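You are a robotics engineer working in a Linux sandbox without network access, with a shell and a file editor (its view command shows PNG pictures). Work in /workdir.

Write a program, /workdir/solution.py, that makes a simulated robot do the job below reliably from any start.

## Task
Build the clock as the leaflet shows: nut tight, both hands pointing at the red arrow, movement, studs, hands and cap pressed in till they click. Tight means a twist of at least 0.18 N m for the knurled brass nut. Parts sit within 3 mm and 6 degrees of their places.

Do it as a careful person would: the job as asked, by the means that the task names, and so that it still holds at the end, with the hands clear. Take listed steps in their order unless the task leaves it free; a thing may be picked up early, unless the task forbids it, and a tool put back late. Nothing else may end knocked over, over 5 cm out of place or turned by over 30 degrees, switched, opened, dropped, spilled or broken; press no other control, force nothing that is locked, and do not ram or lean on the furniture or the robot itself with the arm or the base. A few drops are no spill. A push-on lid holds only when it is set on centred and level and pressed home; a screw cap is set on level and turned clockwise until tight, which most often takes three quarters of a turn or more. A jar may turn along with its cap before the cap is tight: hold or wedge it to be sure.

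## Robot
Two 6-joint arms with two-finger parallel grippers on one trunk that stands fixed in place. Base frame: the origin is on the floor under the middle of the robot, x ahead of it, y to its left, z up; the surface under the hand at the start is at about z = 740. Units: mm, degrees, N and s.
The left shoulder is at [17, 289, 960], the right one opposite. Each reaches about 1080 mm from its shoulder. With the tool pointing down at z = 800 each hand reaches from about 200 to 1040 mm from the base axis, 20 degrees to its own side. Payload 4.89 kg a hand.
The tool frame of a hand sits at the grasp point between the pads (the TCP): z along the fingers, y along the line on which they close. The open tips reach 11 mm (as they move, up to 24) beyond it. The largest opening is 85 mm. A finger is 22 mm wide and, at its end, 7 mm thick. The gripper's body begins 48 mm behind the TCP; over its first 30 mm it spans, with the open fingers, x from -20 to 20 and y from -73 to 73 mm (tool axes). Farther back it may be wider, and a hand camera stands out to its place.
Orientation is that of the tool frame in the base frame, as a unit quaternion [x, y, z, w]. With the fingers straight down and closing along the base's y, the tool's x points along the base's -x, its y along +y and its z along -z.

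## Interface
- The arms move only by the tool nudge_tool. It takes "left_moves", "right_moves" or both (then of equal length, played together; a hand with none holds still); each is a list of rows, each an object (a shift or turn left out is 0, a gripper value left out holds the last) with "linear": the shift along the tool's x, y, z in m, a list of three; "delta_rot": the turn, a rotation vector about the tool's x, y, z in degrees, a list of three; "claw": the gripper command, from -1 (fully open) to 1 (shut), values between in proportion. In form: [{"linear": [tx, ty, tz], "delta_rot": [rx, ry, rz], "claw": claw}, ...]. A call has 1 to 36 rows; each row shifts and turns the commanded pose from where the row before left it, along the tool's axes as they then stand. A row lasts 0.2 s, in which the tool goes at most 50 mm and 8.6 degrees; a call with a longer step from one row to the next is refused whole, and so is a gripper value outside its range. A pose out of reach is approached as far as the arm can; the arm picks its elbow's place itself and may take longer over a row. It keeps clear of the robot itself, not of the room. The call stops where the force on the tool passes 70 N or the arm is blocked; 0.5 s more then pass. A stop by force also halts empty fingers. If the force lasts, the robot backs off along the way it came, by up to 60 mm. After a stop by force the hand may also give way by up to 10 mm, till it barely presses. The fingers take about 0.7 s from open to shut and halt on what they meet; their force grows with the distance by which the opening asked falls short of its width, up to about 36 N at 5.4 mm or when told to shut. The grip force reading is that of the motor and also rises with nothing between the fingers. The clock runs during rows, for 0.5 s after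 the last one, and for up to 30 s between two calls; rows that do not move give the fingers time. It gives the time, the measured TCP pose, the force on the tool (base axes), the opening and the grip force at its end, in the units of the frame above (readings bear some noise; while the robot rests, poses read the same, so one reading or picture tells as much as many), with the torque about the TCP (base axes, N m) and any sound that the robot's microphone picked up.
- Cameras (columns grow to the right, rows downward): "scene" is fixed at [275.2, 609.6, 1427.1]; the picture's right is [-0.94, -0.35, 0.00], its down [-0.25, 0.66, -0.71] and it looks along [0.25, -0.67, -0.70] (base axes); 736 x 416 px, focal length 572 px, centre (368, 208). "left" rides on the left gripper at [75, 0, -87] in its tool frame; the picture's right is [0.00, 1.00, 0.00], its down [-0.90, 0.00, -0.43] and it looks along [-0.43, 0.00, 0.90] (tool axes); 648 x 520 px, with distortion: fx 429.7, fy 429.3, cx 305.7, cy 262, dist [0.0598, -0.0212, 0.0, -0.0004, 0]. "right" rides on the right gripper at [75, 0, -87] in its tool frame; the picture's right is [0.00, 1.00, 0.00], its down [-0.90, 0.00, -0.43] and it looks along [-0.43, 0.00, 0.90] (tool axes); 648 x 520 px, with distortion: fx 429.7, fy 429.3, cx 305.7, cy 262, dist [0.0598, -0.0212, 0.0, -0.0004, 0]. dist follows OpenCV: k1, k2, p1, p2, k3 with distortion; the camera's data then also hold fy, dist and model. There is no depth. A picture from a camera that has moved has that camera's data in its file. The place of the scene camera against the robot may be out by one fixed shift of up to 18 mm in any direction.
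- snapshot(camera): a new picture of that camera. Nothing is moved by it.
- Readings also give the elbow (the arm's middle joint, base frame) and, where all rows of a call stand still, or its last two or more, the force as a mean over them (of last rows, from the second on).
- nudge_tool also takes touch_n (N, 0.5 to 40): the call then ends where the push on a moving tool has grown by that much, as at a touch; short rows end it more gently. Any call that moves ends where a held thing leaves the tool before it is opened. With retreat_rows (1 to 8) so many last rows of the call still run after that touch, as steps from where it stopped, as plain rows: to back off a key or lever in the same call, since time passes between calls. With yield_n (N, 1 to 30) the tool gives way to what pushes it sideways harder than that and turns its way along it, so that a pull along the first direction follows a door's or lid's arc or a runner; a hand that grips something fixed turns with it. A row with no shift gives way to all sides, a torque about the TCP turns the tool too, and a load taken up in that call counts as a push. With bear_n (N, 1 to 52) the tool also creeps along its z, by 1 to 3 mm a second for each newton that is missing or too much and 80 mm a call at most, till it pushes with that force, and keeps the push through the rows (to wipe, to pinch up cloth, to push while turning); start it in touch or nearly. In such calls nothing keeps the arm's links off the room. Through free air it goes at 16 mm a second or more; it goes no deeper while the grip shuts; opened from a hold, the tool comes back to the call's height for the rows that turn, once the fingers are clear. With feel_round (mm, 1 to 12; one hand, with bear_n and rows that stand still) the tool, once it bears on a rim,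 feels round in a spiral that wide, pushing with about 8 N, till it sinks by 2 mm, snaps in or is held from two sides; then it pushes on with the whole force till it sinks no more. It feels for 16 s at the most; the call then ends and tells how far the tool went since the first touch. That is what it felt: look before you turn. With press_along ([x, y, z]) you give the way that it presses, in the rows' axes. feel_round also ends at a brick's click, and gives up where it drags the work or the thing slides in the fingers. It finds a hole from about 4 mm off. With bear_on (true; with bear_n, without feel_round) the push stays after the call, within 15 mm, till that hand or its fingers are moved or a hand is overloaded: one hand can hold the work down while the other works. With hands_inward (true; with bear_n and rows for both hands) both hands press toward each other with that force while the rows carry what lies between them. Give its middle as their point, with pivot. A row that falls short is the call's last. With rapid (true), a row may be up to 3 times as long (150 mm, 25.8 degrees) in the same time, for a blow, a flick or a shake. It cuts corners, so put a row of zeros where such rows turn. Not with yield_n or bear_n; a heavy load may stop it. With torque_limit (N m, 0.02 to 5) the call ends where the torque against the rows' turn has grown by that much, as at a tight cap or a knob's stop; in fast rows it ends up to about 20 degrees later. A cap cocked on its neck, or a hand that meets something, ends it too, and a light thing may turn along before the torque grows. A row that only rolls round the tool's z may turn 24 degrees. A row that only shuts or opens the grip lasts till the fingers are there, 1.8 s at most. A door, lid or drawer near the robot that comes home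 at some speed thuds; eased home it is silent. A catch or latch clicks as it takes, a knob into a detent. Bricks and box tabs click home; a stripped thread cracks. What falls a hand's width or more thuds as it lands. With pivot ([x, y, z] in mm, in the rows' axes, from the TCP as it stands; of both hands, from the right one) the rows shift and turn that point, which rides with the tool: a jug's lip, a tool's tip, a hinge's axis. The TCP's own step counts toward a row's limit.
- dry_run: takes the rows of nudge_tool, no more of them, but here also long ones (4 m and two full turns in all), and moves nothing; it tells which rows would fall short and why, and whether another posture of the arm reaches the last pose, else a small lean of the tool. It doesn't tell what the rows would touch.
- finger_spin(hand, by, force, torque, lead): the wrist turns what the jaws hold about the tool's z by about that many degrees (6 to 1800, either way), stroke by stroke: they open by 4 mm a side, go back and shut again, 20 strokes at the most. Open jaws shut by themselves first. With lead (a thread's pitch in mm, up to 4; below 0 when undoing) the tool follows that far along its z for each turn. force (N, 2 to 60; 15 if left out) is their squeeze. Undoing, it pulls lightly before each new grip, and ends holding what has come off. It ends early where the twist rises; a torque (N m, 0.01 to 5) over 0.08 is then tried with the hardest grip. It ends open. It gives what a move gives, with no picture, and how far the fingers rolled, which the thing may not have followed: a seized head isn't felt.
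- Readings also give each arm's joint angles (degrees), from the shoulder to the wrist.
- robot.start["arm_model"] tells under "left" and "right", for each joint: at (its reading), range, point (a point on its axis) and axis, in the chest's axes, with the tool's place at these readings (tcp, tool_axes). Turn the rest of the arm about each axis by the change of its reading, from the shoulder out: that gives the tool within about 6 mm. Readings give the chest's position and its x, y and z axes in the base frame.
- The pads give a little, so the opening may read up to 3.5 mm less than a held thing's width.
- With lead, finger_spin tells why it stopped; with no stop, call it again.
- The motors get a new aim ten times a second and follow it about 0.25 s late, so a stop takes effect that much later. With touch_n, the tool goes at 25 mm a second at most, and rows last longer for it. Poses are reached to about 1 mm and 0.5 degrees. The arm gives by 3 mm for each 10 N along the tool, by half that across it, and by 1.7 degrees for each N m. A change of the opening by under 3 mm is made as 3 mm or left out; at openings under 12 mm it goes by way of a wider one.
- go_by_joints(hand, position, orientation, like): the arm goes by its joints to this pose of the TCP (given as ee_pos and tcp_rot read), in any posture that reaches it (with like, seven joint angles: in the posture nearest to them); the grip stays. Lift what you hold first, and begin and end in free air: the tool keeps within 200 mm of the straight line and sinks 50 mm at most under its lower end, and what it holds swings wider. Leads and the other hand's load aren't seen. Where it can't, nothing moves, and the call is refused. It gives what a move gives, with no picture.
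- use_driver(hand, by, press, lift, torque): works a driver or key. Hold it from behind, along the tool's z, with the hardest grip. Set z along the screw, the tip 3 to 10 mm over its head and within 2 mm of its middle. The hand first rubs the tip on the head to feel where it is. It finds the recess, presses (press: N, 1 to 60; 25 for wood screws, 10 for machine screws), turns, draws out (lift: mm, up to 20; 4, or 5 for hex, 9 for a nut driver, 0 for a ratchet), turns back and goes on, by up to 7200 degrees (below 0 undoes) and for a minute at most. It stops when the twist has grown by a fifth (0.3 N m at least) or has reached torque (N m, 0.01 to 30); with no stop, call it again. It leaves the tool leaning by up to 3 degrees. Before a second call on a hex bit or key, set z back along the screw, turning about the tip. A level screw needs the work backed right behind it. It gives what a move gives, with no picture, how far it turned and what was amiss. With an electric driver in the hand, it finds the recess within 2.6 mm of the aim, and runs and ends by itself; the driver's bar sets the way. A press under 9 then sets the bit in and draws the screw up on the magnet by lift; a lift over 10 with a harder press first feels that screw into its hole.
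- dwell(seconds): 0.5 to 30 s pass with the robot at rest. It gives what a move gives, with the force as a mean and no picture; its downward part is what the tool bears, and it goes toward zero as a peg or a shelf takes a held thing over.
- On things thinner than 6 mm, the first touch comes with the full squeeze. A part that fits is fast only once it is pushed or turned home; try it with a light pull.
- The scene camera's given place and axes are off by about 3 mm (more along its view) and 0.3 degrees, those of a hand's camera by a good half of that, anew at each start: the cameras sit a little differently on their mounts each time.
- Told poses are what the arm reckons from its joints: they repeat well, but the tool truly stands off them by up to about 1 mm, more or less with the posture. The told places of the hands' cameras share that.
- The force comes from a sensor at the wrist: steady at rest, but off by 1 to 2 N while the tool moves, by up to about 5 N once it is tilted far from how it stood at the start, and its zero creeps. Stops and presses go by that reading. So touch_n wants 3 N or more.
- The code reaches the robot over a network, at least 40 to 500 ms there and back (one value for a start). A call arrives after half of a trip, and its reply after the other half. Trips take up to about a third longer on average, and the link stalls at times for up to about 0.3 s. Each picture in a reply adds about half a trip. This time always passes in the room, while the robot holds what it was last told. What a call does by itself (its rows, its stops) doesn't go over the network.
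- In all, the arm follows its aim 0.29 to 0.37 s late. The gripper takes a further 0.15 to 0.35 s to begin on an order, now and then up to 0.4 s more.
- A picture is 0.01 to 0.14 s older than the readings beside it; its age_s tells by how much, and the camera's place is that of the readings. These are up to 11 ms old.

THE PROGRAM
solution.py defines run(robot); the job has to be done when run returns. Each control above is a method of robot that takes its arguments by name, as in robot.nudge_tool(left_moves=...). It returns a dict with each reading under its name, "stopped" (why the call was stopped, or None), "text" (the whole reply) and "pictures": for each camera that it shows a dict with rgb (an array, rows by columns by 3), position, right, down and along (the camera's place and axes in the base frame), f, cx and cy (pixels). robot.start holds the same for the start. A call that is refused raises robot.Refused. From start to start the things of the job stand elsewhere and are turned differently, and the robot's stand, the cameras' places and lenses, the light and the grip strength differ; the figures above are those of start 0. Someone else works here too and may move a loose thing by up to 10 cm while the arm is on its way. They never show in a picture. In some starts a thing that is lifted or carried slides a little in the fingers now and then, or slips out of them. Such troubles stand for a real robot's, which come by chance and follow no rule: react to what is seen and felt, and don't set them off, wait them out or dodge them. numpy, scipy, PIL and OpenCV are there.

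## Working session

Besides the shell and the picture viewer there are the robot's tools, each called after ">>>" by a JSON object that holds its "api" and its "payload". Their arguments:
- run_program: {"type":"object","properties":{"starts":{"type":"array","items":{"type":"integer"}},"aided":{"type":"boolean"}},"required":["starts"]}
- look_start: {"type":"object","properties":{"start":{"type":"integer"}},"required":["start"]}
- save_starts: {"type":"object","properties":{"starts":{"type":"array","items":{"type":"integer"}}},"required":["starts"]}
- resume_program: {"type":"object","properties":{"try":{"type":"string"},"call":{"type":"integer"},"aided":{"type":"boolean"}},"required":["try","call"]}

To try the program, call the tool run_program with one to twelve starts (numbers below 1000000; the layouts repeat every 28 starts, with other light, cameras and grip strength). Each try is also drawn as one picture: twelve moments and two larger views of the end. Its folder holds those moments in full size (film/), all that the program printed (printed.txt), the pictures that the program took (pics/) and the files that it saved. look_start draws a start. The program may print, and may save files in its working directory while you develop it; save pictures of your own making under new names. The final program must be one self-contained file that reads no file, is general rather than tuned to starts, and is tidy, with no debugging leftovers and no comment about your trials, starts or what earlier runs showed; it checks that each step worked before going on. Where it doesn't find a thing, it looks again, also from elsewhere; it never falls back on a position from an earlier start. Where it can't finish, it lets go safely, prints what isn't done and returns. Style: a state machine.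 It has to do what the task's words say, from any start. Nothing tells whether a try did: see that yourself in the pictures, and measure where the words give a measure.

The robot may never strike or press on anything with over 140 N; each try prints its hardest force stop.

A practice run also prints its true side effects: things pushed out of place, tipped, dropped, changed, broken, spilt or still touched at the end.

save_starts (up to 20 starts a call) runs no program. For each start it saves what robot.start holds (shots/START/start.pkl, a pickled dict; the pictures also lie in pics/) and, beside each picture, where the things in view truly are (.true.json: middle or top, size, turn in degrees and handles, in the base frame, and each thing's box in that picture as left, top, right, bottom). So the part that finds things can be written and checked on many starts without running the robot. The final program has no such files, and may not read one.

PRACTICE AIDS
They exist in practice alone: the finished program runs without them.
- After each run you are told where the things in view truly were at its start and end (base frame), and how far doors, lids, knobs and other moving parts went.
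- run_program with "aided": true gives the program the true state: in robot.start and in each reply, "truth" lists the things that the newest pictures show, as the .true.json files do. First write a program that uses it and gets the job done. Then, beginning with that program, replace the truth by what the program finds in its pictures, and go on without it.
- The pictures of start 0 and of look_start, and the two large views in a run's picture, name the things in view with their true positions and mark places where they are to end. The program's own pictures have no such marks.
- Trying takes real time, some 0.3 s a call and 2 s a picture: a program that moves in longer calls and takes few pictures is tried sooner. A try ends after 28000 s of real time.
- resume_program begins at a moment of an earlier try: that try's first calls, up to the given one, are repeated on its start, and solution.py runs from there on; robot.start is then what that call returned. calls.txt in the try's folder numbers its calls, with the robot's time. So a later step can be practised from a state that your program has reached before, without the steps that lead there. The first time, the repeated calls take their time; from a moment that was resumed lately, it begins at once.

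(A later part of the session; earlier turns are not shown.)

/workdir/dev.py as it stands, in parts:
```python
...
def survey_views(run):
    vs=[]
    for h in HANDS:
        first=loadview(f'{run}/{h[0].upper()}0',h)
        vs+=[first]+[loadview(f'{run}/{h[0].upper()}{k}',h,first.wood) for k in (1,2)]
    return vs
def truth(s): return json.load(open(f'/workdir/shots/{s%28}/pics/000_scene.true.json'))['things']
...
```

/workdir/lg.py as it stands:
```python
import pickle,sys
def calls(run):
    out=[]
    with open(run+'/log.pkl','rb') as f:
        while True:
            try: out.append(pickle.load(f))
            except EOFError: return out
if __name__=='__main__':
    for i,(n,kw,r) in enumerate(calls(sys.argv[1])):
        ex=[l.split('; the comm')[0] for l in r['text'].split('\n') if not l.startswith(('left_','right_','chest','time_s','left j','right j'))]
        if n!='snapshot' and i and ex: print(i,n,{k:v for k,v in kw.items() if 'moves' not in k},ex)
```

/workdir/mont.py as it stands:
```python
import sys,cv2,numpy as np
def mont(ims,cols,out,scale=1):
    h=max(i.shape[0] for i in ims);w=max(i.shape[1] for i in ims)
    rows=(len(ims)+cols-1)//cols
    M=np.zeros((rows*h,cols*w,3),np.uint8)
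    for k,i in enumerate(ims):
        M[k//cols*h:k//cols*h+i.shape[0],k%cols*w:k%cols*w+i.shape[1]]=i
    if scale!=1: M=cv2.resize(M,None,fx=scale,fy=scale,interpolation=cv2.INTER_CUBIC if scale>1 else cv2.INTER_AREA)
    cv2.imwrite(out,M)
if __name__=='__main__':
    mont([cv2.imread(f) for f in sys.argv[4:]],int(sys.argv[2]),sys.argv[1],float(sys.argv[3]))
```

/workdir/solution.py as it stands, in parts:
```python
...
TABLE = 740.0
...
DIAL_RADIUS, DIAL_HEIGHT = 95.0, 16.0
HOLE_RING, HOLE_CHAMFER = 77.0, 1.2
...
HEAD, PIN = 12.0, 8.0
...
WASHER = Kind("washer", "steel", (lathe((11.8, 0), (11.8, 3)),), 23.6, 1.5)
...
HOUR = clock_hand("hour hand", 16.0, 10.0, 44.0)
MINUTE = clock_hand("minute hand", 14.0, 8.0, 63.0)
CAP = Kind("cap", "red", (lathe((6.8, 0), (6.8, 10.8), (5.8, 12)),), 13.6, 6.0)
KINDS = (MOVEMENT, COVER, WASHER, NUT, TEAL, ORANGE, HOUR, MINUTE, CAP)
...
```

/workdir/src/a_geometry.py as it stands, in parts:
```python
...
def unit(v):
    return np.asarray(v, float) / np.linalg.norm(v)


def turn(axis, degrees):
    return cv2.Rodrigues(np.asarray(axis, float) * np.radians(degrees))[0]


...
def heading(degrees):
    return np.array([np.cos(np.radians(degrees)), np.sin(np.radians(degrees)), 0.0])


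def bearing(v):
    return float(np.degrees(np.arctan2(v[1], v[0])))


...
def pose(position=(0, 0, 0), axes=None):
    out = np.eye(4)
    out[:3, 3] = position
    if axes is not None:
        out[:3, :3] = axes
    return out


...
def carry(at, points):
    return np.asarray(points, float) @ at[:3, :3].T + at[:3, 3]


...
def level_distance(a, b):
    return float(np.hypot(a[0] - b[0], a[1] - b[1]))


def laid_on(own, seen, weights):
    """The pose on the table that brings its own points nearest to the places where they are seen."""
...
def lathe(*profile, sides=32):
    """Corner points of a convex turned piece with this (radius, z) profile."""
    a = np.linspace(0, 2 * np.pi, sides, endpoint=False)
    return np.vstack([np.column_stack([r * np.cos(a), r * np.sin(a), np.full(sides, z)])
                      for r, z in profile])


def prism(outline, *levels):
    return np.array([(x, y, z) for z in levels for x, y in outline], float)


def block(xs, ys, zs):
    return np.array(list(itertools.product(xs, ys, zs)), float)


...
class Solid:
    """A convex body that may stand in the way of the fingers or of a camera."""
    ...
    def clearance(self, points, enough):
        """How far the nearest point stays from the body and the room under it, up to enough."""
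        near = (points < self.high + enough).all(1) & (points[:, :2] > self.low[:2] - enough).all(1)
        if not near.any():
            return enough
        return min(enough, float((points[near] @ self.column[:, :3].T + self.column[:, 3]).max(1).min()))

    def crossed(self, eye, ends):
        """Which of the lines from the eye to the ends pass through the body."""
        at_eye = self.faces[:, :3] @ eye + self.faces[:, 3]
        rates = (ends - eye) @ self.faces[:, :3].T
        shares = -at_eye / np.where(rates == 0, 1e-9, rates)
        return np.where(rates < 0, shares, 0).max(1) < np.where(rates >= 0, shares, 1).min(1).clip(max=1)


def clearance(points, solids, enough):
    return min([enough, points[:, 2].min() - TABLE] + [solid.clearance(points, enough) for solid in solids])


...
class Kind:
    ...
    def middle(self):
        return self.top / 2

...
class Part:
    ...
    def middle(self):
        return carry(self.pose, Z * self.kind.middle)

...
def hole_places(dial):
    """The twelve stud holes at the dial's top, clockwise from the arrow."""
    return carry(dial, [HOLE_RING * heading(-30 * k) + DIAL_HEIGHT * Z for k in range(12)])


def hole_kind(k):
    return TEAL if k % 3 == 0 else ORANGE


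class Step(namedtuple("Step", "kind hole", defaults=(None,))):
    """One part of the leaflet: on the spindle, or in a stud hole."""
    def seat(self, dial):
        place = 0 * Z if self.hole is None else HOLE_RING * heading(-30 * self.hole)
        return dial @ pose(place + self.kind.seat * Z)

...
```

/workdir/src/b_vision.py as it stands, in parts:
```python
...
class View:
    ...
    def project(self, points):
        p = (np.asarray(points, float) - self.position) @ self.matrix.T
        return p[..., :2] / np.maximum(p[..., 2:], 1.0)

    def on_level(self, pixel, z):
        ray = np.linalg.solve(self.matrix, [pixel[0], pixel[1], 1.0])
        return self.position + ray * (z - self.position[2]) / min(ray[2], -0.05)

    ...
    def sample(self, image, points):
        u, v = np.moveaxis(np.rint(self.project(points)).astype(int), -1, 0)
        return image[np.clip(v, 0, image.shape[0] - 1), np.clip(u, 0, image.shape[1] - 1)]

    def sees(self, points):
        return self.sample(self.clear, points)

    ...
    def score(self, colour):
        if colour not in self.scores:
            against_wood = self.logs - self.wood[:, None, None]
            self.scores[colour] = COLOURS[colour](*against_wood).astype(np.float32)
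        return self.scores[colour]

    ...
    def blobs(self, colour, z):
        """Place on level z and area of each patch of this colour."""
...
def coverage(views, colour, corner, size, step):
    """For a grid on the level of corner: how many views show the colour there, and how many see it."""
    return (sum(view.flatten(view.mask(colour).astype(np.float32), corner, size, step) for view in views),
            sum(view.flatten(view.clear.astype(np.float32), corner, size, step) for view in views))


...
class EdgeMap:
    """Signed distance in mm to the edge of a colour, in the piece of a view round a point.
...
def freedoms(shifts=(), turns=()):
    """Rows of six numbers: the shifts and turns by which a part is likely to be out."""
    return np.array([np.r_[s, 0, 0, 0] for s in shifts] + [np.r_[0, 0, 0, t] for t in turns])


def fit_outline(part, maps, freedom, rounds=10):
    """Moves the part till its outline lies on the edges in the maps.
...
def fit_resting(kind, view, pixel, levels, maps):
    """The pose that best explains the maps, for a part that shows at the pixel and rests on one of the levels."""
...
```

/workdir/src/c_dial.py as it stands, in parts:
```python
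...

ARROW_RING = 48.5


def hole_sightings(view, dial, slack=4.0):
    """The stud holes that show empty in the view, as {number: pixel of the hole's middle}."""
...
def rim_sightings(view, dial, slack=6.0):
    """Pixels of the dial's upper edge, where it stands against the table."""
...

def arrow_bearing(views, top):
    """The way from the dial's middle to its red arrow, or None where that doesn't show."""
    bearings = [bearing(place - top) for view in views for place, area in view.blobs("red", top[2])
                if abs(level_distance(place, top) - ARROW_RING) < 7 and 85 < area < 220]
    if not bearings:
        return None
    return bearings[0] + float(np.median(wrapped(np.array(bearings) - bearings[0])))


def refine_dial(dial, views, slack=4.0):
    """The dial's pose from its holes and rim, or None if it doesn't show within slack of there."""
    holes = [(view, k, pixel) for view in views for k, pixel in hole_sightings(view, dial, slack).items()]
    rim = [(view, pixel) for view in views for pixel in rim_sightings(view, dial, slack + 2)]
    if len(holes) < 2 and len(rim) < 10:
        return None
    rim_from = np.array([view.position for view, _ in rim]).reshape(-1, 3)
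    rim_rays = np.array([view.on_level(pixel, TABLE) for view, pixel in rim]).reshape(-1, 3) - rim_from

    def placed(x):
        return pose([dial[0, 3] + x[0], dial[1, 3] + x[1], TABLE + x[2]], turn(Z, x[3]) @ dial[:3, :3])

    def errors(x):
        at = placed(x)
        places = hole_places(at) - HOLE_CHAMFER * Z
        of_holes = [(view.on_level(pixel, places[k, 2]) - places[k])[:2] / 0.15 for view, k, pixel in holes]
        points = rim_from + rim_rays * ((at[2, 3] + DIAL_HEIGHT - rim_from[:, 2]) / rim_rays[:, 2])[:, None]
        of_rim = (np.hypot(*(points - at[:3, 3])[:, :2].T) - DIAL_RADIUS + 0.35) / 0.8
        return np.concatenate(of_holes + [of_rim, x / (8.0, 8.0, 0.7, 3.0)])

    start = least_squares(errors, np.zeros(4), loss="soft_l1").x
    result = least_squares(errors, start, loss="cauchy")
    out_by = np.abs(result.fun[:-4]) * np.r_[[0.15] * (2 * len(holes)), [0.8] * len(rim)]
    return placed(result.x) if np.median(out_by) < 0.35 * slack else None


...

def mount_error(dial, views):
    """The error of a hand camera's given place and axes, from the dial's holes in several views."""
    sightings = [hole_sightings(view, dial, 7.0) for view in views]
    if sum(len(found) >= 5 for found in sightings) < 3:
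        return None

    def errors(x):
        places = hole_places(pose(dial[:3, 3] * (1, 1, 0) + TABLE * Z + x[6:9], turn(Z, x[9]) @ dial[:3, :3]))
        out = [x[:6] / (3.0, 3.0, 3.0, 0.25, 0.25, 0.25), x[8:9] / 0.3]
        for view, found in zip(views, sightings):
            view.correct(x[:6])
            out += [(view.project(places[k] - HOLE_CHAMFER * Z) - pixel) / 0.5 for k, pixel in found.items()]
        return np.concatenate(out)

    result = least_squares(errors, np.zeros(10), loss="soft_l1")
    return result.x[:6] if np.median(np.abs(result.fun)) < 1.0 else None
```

```bash
cd /workdir && python3 - <<'E'
p='/workdir/src/c_dial.py'; s=open(p).read()
old=s[s.index('def refine_dial'):s.index('def mount_error')]
new='''def stud_sightings(view, dial, filled, slack):
    """The studs that show in the filled holes, as {number: pixel of the hole's middle}."""
    found = {}
    for k in filled:
        part = Part(hole_kind(k), Step(hole_kind(k), k).seat(dial))
        if view.sees(part.points).all():
            edges = EdgeMap(view, part.kind, part.middle, [Solid(carry(dial, DIAL))])
            part = fit_outline(part, [edges], freedoms([slack * X, slack * Y]), 6)
            if part.misfit < 0.35:
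                found[k] = view.project(part.pose[:3, 3] - HOLE_CHAMFER * Z)
    return found


def refine_dial(dial, views, filled=(), slack=4.0):
    """The dial's pose from its holes, studs and rim, or None if it doesn't show within slack of there."""
    holes = [(view, k, pixel, spread) for view in views
             for found, spread in ((hole_sightings(view, dial, slack), 0.15),
                                   (stud_sightings(view, dial, filled, slack), 0.5))
             for k, pixel in found.items()]
    rim = [(view, pixel) for view in views for pixel in rim_sightings(view, dial, slack + 2)]
    if len(holes) < 2 and len(rim) < 10:
        return None
    rim_from = np.array([view.position for view, _ in rim]).reshape(-1, 3)
    rim_rays = np.array([view.on_level(pixel, TABLE) for view, pixel in rim]).reshape(-1, 3) - rim_from
    spreads = np.array([spread for *_, spread in holes for _ in "xy"] + [0.8] * len(rim))

    def placed(x):
        return pose([dial[0, 3] + x[0], dial[1, 3] + x[1], TABLE + x[2]], turn(Z, x[3]) @ dial[:3, :3])

    def errors(x):
        at = placed(x)
        places = hole_places(at) - HOLE_CHAMFER * Z
        of_holes = [(view.on_level(pixel, places[k, 2]) - places[k])[:2] for view, k, pixel, _ in holes]
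        points = rim_from + rim_rays * ((at[2, 3] + DIAL_HEIGHT - rim_from[:, 2]) / rim_rays[:, 2])[:, None]
        of_rim = np.hypot(*(points - at[:3, 3])[:, :2].T) - DIAL_RADIUS + 0.35
        return np.r_[np.concatenate(of_holes + [of_rim]) / spreads, x / (8.0, 8.0, 0.5, 3.0)]

    start = least_squares(errors, np.zeros(4), loss="soft_l1").x
    result = least_squares(errors, start, loss="cauchy")
    return placed(result.x) if np.median(np.abs(result.fun[:-4]) * spreads) < 0.3 * slack else None


def find_dial(views, filled=(), old_way=None):
    """Searches the table for a pale disc with bare wood round it and a red arrow on it."""
    corner, size, step = np.array([200.0, -600.0, TABLE + DIAL_HEIGHT]), (225, 300), 4.0
    pale, seen = coverage(views, "pale", corner, size, step)
    radius = np.hypot(*np.mgrid[-28:29, -28:29]) * step
    disc, ring = (radius > 30) & (radius < DIAL_RADIUS - 2), (radius > DIAL_RADIUS + 3) & (radius < 112)
    kernel = (disc / disc.sum() - ring / ring.sum()).astype(np.float32)
    match = cv2.filter2D((pale + 0.05) / (seen + 0.1), -1, kernel)
    for _ in range(3):
        row, column = np.unravel_index(np.argmax(match), match.shape)
        if match[row, column] < 0.4:
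            break
        cv2.circle(match, (int(column), int(row)), 12, 0, -1)
        dial = pose(corner + step * np.array([column, row, 0]) - DIAL_HEIGHT * Z)
        for _ in range(2):
            way = arrow_bearing(views, carry(dial, DIAL_HEIGHT * Z), old_way)
            dial = None if way is None else refine_dial(pose(dial[:3, 3], turn(Z, way)), views, filled, 8.0)
            if dial is None:
                break
        else:
            return dial
    return None


'''
s=s.replace(old,new)
s=s.replace('''def arrow_bearing(views, top):
    """The way from the dial's middle to its red arrow, or None where that doesn't show."""''','''def arrow_bearing(views, top, otherwise):
    """The way from the dial's middle to its red arrow, where that shows."""''')
s=s.replace('''    if not bearings:
        return None
''','''    if not bearings:
        return otherwise
''')
s=s.replace("ARROW_RING = 48.5\n","DIAL = lathe((DIAL_RADIUS, 0), (DIAL_RADIUS, DIAL_HEIGHT), sides=48)\nARROW_RING = 48.5\nARROW = prism([(ARROW_RING + 13, 0), (ARROW_RING - 7, 9), (ARROW_RING - 7, -9)], DIAL_HEIGHT)\n")
open(p,'w').write(s)
E
cat > src/d_bench.py <<'E'


# ---------------------------------------------------------------- the table

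RACK_HEIGHT, RACK_PITCH = 18.0, 42.0
RACK = block((-63, 63), (-42, 42), (0, RACK_HEIGHT))
RACK_HOLES = block((-RACK_PITCH, 0, RACK_PITCH), (-RACK_PITCH / 2, RACK_PITCH / 2), (RACK_HEIGHT,))
REST = [block((-42, 42), (-75, 75), (0, 12)),
        block((-32, -24), (-18, 70), (0, 16)), block((7, 15), (-18, 70), (0, 19))]
REST_PLACES = {HOUR: (-28.0, 50.5, 16.0), MINUTE: (-27.7, 5.7, 16.0), WASHER: (0.0, -52.0, 17.0)}
LEAFLET_SLOPE, LEAFLET_HEIGHT = 57.0, 260.0
GOOD_FIT = 0.45


def rack_marks(views):
    """Places that may be holes of a rack, each with a weight: empty holes tell more than studs."""
    level = TABLE + RACK_HEIGHT
    marks = [(place, 1.0) for view in views for place, area in view.blobs("hole", level - 0.5) if 20 < area < 100]
    return marks + [(view.on_level(pixel, level + HEAD / 2), 0.1)
                    for view in views for kind in (TEAL, ORANGE) for pixel in view.spots(kind)]


def match_rack(rack, marks):
    """The rack laid on the marks that lie at its holes, and how many of its holes have one."""
    places, weights = np.array([place[:2] for place, _ in marks]), np.array([weight for _, weight in marks])
    distances = np.linalg.norm(carry(rack, RACK_HOLES)[:, None, :2] - places, axis=2)
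    holes, chosen = np.nonzero(distances < 4.5)
    if len(set(holes)) < 3:
        return rack, 0
    return laid_on(RACK_HOLES[holes], places[chosen], weights[chosen]), len(set(holes))


def find_racks(views):
    marks, places = rack_marks(views), []
    for place, _ in marks:
        if all(level_distance(place, other) > 4 for other in places):
            places.append(place)
    fits = [match_rack(laid_on(RACK_HOLES[[k, k + 1]], (a, b), np.ones(2)), marks)
            for a, b in itertools.combinations(places, 2) if abs(level_distance(a, b) - RACK_PITCH) < 3.5
            for k in (0, 2, 4)]
    racks = []
    for rack, count in sorted(fits, key=lambda fit: -fit[1]):
        if count >= 5 and all(level_distance(rack[:3, 3], other[:3, 3]) > 80 for other in racks):
            racks.append(match_rack(rack, marks)[0])
    return racks


def find_leaflets(views, dial):
    """Wedges that stand for the pale boards behind the dial, which lean away from their feet."""
    corner, size, step = np.array([dial[0, 3] + DIAL_RADIUS + 25, -600.0, TABLE]), (130, 400), 3.0
    pale, seen = coverage(views, "pale", corner, size, step)
    pale = (pale > 0.6 * seen + 0.1).astype(np.float32)
    board = (pale > 0) & (cv2.blur(pale, (15, 1), anchor=(0, 0)) > 0.5)
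    fronts = np.where(board.any(1), board.argmax(1), -99)
    wedges = []
    for rows in np.split(np.arange(len(fronts)), np.flatnonzero(np.abs(np.diff(fronts)) > 5) + 1):
        if len(rows) > 15 and np.median(fronts[rows]) > 0:
            line, ends = np.polyfit(rows, fronts[rows], 1), rows[[0, -1]] + (-2, 2)
            foot = corner + step * np.column_stack([np.polyval(line, ends), ends, (0, 0)])
            back = foot + unit(np.cross(foot[1] - foot[0], Z)) * LEAFLET_HEIGHT / np.tan(np.radians(LEAFLET_SLOPE))
            wedges.append(Solid(np.vstack([foot, back, back + LEAFLET_HEIGHT * Z])))
    return wedges


class Bench:
    """What is known to stand on the table."""

    def __init__(self):
        self.dial, self.rest = None, None
        self.racks, self.leaflets, self.loose, self.done, self.overview = [], [], [], [], []

    @property
    def filled(self):
        return [step.hole for step in self.done if step.hole is not None]

    def parts(self, without=()):
        built = [Part(step.kind, step.seat(self.dial)) for step in self.done if step not in without]
        return built + [part for part in self.loose if part not in without]

    def solids(self, without=()):
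        boards = [carry(self.dial, DIAL)] + [carry(rack, RACK) for rack in self.racks]
        boards += [] if self.rest is None else [carry(self.rest, piece) for piece in REST]
        return ([Solid(board) for board in boards] + self.leaflets
                + [solid for part in self.parts(without) for solid in part.solids])

    def edge_maps(self, kind, point, views, without=()):
        solids = self.solids(without)
        alike = [piece for part in self.parts(without) if part.kind.colour == kind.colour for piece in part.pieces]
        alike += [carry(self.dial, ARROW)] if kind is CAP else []
        return [EdgeMap(view, kind, point, solids, alike) for view in views]

    def fit_spot(self, kind, view, pixel, views, without=()):
        """The part of this kind that shows at the pixel, as it rests on the table or on something else."""
        levels = {TABLE, TABLE + REST_PLACES.get(kind, 0 * Z)[2]}
        for solid in self.solids(without):
            level = solid.high[2]
            broad = (solid.high - solid.low)[:2].max() > 35 and level < TABLE + 40
            if broad and solid.clearance(view.on_level(pixel, level + 6)[None] - 10 * Z, 9) < 9:
                levels.add(round(level))
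        maps = self.edge_maps(kind, view.on_level(pixel, TABLE + 12), views, without)
        fit = fit_resting(kind, view, pixel, levels, maps)
        if fit.misfit > 0.2 and len(maps) > 1:
            askew = fit_outline(fit, maps, freedoms(4 * np.eye(3), 12 * np.eye(3)))
            if askew.misfit < fit.misfit - 0.1 and askew.points[:, 2].min() > TABLE - 2:
                return askew
        return fit

    def find_parts(self, kind, views):
        """All that looks like a loose part of this kind."""
        spots = [(view, pixel, view.on_level(pixel, TABLE + 12)) for view in views for pixel in view.spots(kind)]
        spots.sort(key=lambda spot: level_distance(spot[0].position, spot[2]))
        known, found, tried = [part for part in self.parts() if part.kind is kind], [], []
        for view, pixel, place in spots:
            if (sum(level_distance(place, other) < 12 for other in tried) > 1 or not within_reach(place)
                    or any(solid.crossed(view.position, place[None])[0]
                           for solid in self.leaflets + [s for part in known + found for s in part.solids])):
                continue
            tried.append(place)
            cross = place + kind.radius * np.array([X, -X, Y, -Y])
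            others = sorted((other for other in views if other is not view and other.sees(cross).all()),
                            key=lambda other: np.linalg.norm(other.position - place))
            fit = self.fit_spot(kind, view, pixel, [view] + others[:2])
            if fit.misfit < GOOD_FIT:
                found.append(fit)
        return found

    def take_stock(self, views):
        """Finds the racks, the leaflet, the parts rest and the loose parts anew."""
        self.overview, self.loose = views, []
        self.racks, self.leaflets = find_racks(views), find_leaflets(views, self.dial)
        for kind in KINDS:
            if any(step.kind is kind and step not in self.done for step in LEAFLET):
                fits, self.loose = self.loose + self.find_parts(kind, views), []
                for fit in sorted(fits, key=lambda part: part.misfit):
                    if all(np.linalg.norm(fit.middle - other.middle) > 9 for other in self.loose):
                        self.loose.append(fit)
            if kind is WASHER:
                self.place_rest()

    def place_rest(self):
        """The parts rest is told by the hands and the washer that lie on it."""
        own, seen = [], []
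        for part in self.loose:
            place = REST_PLACES.get(part.kind)
            if place and abs(part.pose[2, 3] - TABLE - place[2]) < 4:
                for along in (0 * X, 40 * X) if part.kind.keyed else (0 * X,):
                    own.append(place + along)
                    seen.append(carry(part.pose, along))
        if len(own) > 1:
            rest = laid_on(own, seen, np.ones(len(own)))
            if np.abs(carry(rest, own) - seen)[:, :2].max() < 8:
                self.rest = rest

    def look_closer(self, part, views):
        """Fits a loose part anew in views that were taken of it, or forgets it where it has gone."""
        view = views[-1]
        spots = sorted(view.spots(part.kind), key=lambda pixel: np.linalg.norm(pixel - view.project(part.middle)))
        self.loose.remove(part)
        for pixel in spots[:2]:
            if level_distance(view.on_level(pixel, part.middle[2]), part.middle) < 30:
                fit = self.fit_spot(part.kind, view, pixel, views)
                if fit.misfit < GOOD_FIT and all(np.linalg.norm(fit.middle - other.middle) > 9 for other in self.loose):
                    self.loose.append(fit)
                    return fit
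        return None

    def adjust(self, part, views):
        """Corrects a loose part's pose by a little, and tells how well it suits the last view."""
        maps = self.edge_maps(part.kind, part.middle, views, [part])
        turns = [6 * Z] if part.kind.keyed or 20 < part.tilt < 160 else []
        fit = fit_outline(part, maps, freedoms([3 * X, 3 * Y, (0.5 if len(maps) > 1 else 0.05) * Z], turns))
        fit.misfit = fit_outline(fit, maps[-1:], freedoms([0.01 * Z]), 1).misfit
        return fit

    def refresh(self, part, views):
        """Corrects the racks, the dial and the parts that stand near a part."""
        marks = rack_marks(views)
        self.racks = [match_rack(rack, marks)[0] if marks else rack for rack in self.racks]
        for i, other in enumerate(self.loose):
            if other is not part and level_distance(other.middle, part.middle) < other.kind.size + 45:
                fit = self.adjust(other, views)
                self.loose[i] = fit if fit.misfit < GOOD_FIT else other

    def is_bare(self, place, radius):
        """Whether the overview shows plain table all round the place."""
        points = place + np.array([r * radius * heading(a) for r in (0.3, 0.65, 1) for a in range(0, 360, 20)])
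        wood = np.any([view.sees(points) & (view.sample(view.score("wood"), points) > 0)
                       for view in self.overview], axis=0)
        return wood.mean() > 0.93


def within_reach(place):
    return 250 < place[0] < 1020 and abs(place[1]) < 560
E
cat > t.py <<'E'
from dev import *
for s in map(int,sys.argv[1:]):
    vs=survey_views(f'runs/006_start{s}')
    t=time.time()
    b=Bench(); b.dial=find_dial(vs); b.take_stock(vs)
    print('start',s,'t %.1f'%(time.time()-t),'dial',b.dial[:3,3],'racks',[(r[:2,3].round(),round(bearing(r[:3,0]))) for r in b.racks],'rest',None if b.rest is None else b.rest[:2,3].round(),'leaf',[w.points[:2,:2].round().tolist() for w in b.leaflets])
    T=truth(s); o=[]
    for p in b.loose:
        c=(p.points.min(0)+p.points.max(0))/2
        tt=min(T,key=lambda x:np.linalg.norm(np.array(x['centre'])-c)); d=np.linalg.norm(np.array(tt['centre'])-c)
        o.append('%s(%.0f,%.0f,%.0f t%.0f m%.2f%s)'%(p.kind.name[:3],*c[:2],c[2]-740,p.tilt,p.misfit,'' if d>25 else ' d%.0f'%d+('' if abs(tt['tilt']-p.tilt)<10 else ' WRONG t%d'%tt['tilt'])))
    print('  ',len(o),' '.join(o))
E
python3 t.py 1 4 11
```

```text
start 1 t 90.1 dial [572.2   19.65 743.76] racks [(array([563., 228.]), 90), (array([ 561., -167.]), 99)] rest None leaf [[[775.0, -228.0], [764.0, -105.0]], [[759.0, -27.0], [753.0, 57.0]], [[806.0, 444.0], [806.0, 528.0]]]
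   50 tea(482,-307,10 t180 m0.03 d5 WRONG t0) ora(363,118,8 t92 m0.03 d3) nut(577,-283,4 t0 m0.04) tea(401,188,10 t180 m0.05 d4 WRONG t0) ora(584,228,19 t0 m0.06 d3) was(675,-218,24 t5 m0.08 d7) ora(619,258,7 t92 m0.11 d2) ora(491,300,7 t92 m0.12 d5) ora(472,-137,10 t0 m0.13 d6 WRONG t92) ora(541,-169,27 t0 m0.13 d7) ora(583,-163,29 t180 m0.13 d10 WRONG t0) ora(590,-204,29 t180 m0.15 d10 WRONG t0) was(679,158,18 t0 m0.16 d8) cap(686,-312,7 t0 m0.18) cov(402,64,5 t0 m0.23 d3) tea(576,-121,27 t0 m0.25 d8) mov(773,181,26 t0 m0.25 d5) hou(793,-264,3 t0 m0.27) min(843,-221,3 t0 m0.27) hou(827,-229,20 t0 m0.28) min(829,-235,19 t0 m0.28) min(672,469,27 t0 m0.28) mov(1036,-248,18 t90 m0.29) min(808,-255,19 t0 m0.29) min(575,474,27 t0 m0.31) hou(668,-161,21 t0 m0.31) min(803,-255,43 t0 m0.32) hou(810,-255,4 t0 m0.33) min(800,36,19 t0 m0.33) mov(400,57,26 t0 m0.35 d23) hou(666,-116,20 t0 m0.36) hou(672,484,20 t0 m0.36) hou(779,182,3 t0 m0.37 d24) was(918,115,18 t0 m0.38) hou(833,525,19 t0 m0.38) was(813,533,2 t0 m0.38) min(792,179,3 t0 m0.39) hou(686,-161,20 t0 m0.39) min(672,496,20 t0 m0.39) cov(1029,-241,5 t0 m0.41) nut(854,544,4 t0 m0.42) min(781,-14,3 t0 m0.42) was(813,561,2 t0 m0.43) min(666,-162,27 t0 m0.43) min(900,-259,3 t0 m0.43) was(652,-114,21 t34 m0.44) cap(619,22,28 t90 m0.44) hou(574,480,20 t0 m0.44) hou(901,-240,3 t0 m0.44) min(797,179,3 t0 m0.44)
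start 4 t 75.8 dial [631.79  36.31 743.07] racks [(array([515., 253.]), 61), (array([ 574., -186.]), -90)] rest None leaf [[[799.0, -48.0], [797.0, 105.0]], [[804.0, 147.0], [801.0, 225.0]], [[810.0, 444.0], [808.0, 531.0]]]
   42 ora(568,230,8 t92 m0.12 d2) was(635,219,18 t0 m0.12 d9) tea(562,-282,10 t180 m0.12 d1 WRONG t0) ora(715,290,19 t92 m0.13 d4) ora(550,315,8 t92 m0.13 d3) cov(740,283,6 t0 m0.16 d3) nut(476,-319,4 t0 m0.17) ora(536,-115,8 t92 m0.19 d3) ora(484,-188,8 t92 m0.21 d4) ora(595,-227,20 t0 m0.22 d4) cap(627,-339,6 t0 m0.23) ora(596,-185,20 t0 m0.23 d3) was(682,-234,19 t0 m0.24 d4) ora(500,157,10 t0 m0.26 d4 WRONG t92) min(674,474,27 t0 m0.27) was(672,113,15 t4 m0.29) tea(497,263,27 t0 m0.30 d7) min(573,477,19 t0 m0.30) tea(596,-142,28 t180 m0.30 d8 WRONG t0) was(829,111,2 t0 m0.32) hou(827,533,4 t0 m0.33) min(689,-177,11 t0 m0.34) hou(671,485,19 t0 m0.34) mov(715,192,18 t90 m0.35 d7) min(703,-174,3 t0 m0.36) nut(750,290,15 t0 m0.36 d16) was(702,188,8 t0 m0.36 d20 WRONG t90) min(671,495,19 t0 m0.37) was(815,536,2 t0 m0.39) hou(689,-175,3 t0 m0.39) min(821,92,19 t0 m0.40) hou(679,-178,19 t0 m0.40) nut(833,536,39 t35 m0.41) hou(700,190,19 t0 m0.41 d18 WRONG t90) cap(847,145,7 t0 m0.41) min(823,100,20 t0 m0.42) was(667,-129,18 t30 m0.42) hou(573,480,21 t0 m0.42) hou(681,-133,19 t0 m0.43) mov(743,291,25 t0 m0.43 d22) mov(828,525,18 t90 m0.44) min(709,177,3 t0 m0.44)
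start 11 t 62.7 dial [588.48 -17.69 738.61] racks [(array([608., 190.]), 103), (array([ 610., -246.]), 94)] rest None leaf [[[876.0, -237.0], [876.0, -165.0]], [[876.0, -120.0], [876.0, -18.0]], [[876.0, 51.0], [876.0, 120.0]], [[858.0, 402.0], [854.0, 474.0]]]
   51 ora(522,-234,9 t180 m0.06 d2) ora(657,294,7 t92 m0.07 d3) was(788,-295,19 t0 m0.07 d2) ora(599,-168,7 t92 m0.09 d2) cap(774,-411,6 t0 m0.09) nut(509,-336,4 t0 m0.10) cov(749,36,5 t0 m0.10 d1) ora(669,-229,7 t92 m0.11 d4) tea(566,-300,20 t0 m0.12 d3) ora(525,205,7 t92 m0.14 d2) hou(793,-192,20 t0 m0.15) ora(666,-281,10 t180 m0.15 d2) ora(661,196,7 t92 m0.17 d4) ora(525,154,7 t92 m0.17 d2) min(930,16,4 t0 m0.20) tea(666,-188,10 t92 m0.21 d2) tea(639,154,20 t0 m0.21 d2) min(622,424,19 t0 m0.25) hou(880,545,19 t0 m0.25) hou(789,-237,20 t0 m0.26) tea(588,185,20 t0 m0.26 d2) mov(876,520,18 t90 m0.28) min(879,554,26 t0 m0.28) nut(741,551,4 t0 m0.28) hou(929,520,4 t0 m0.29) min(717,426,19 t0 m0.29) hou(870,512,4 t0 m0.31) mov(930,423,18 t90 m0.31) hou(921,405,4 t0 m0.31) min(860,500,20 t0 m0.32) was(883,65,2 t0 m0.32) min(723,434,3 t0 m0.33) min(885,485,20 t0 m0.33) min(953,7,3 t0 m0.33) min(920,401,4 t0 m0.34) mov(732,187,26 t0 m0.36 d4) mov(752,554,20 t90 m0.36) hou(738,189,4 t0 m0.37 d23) min(914,15,20 t0 m0.37) was(882,-31,2 t0 m0.37) was(917,30,2 t0 m0.37) hou(717,429,19 t0 m0.38) was(861,482,2 t0 m0.39) hou(737,188,4 t0 m0.41 d23) cap(875,509,43 t0 m0.41) min(895,402,4 t0 m0.41) nut(879,484,27 t0 m0.41) mov(885,488,18 t90 m0.42) was(862,526,2 t0 m0.43) was(862,503,2 t0 m0.44) was(896,39,1 t0 m0.44)
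```

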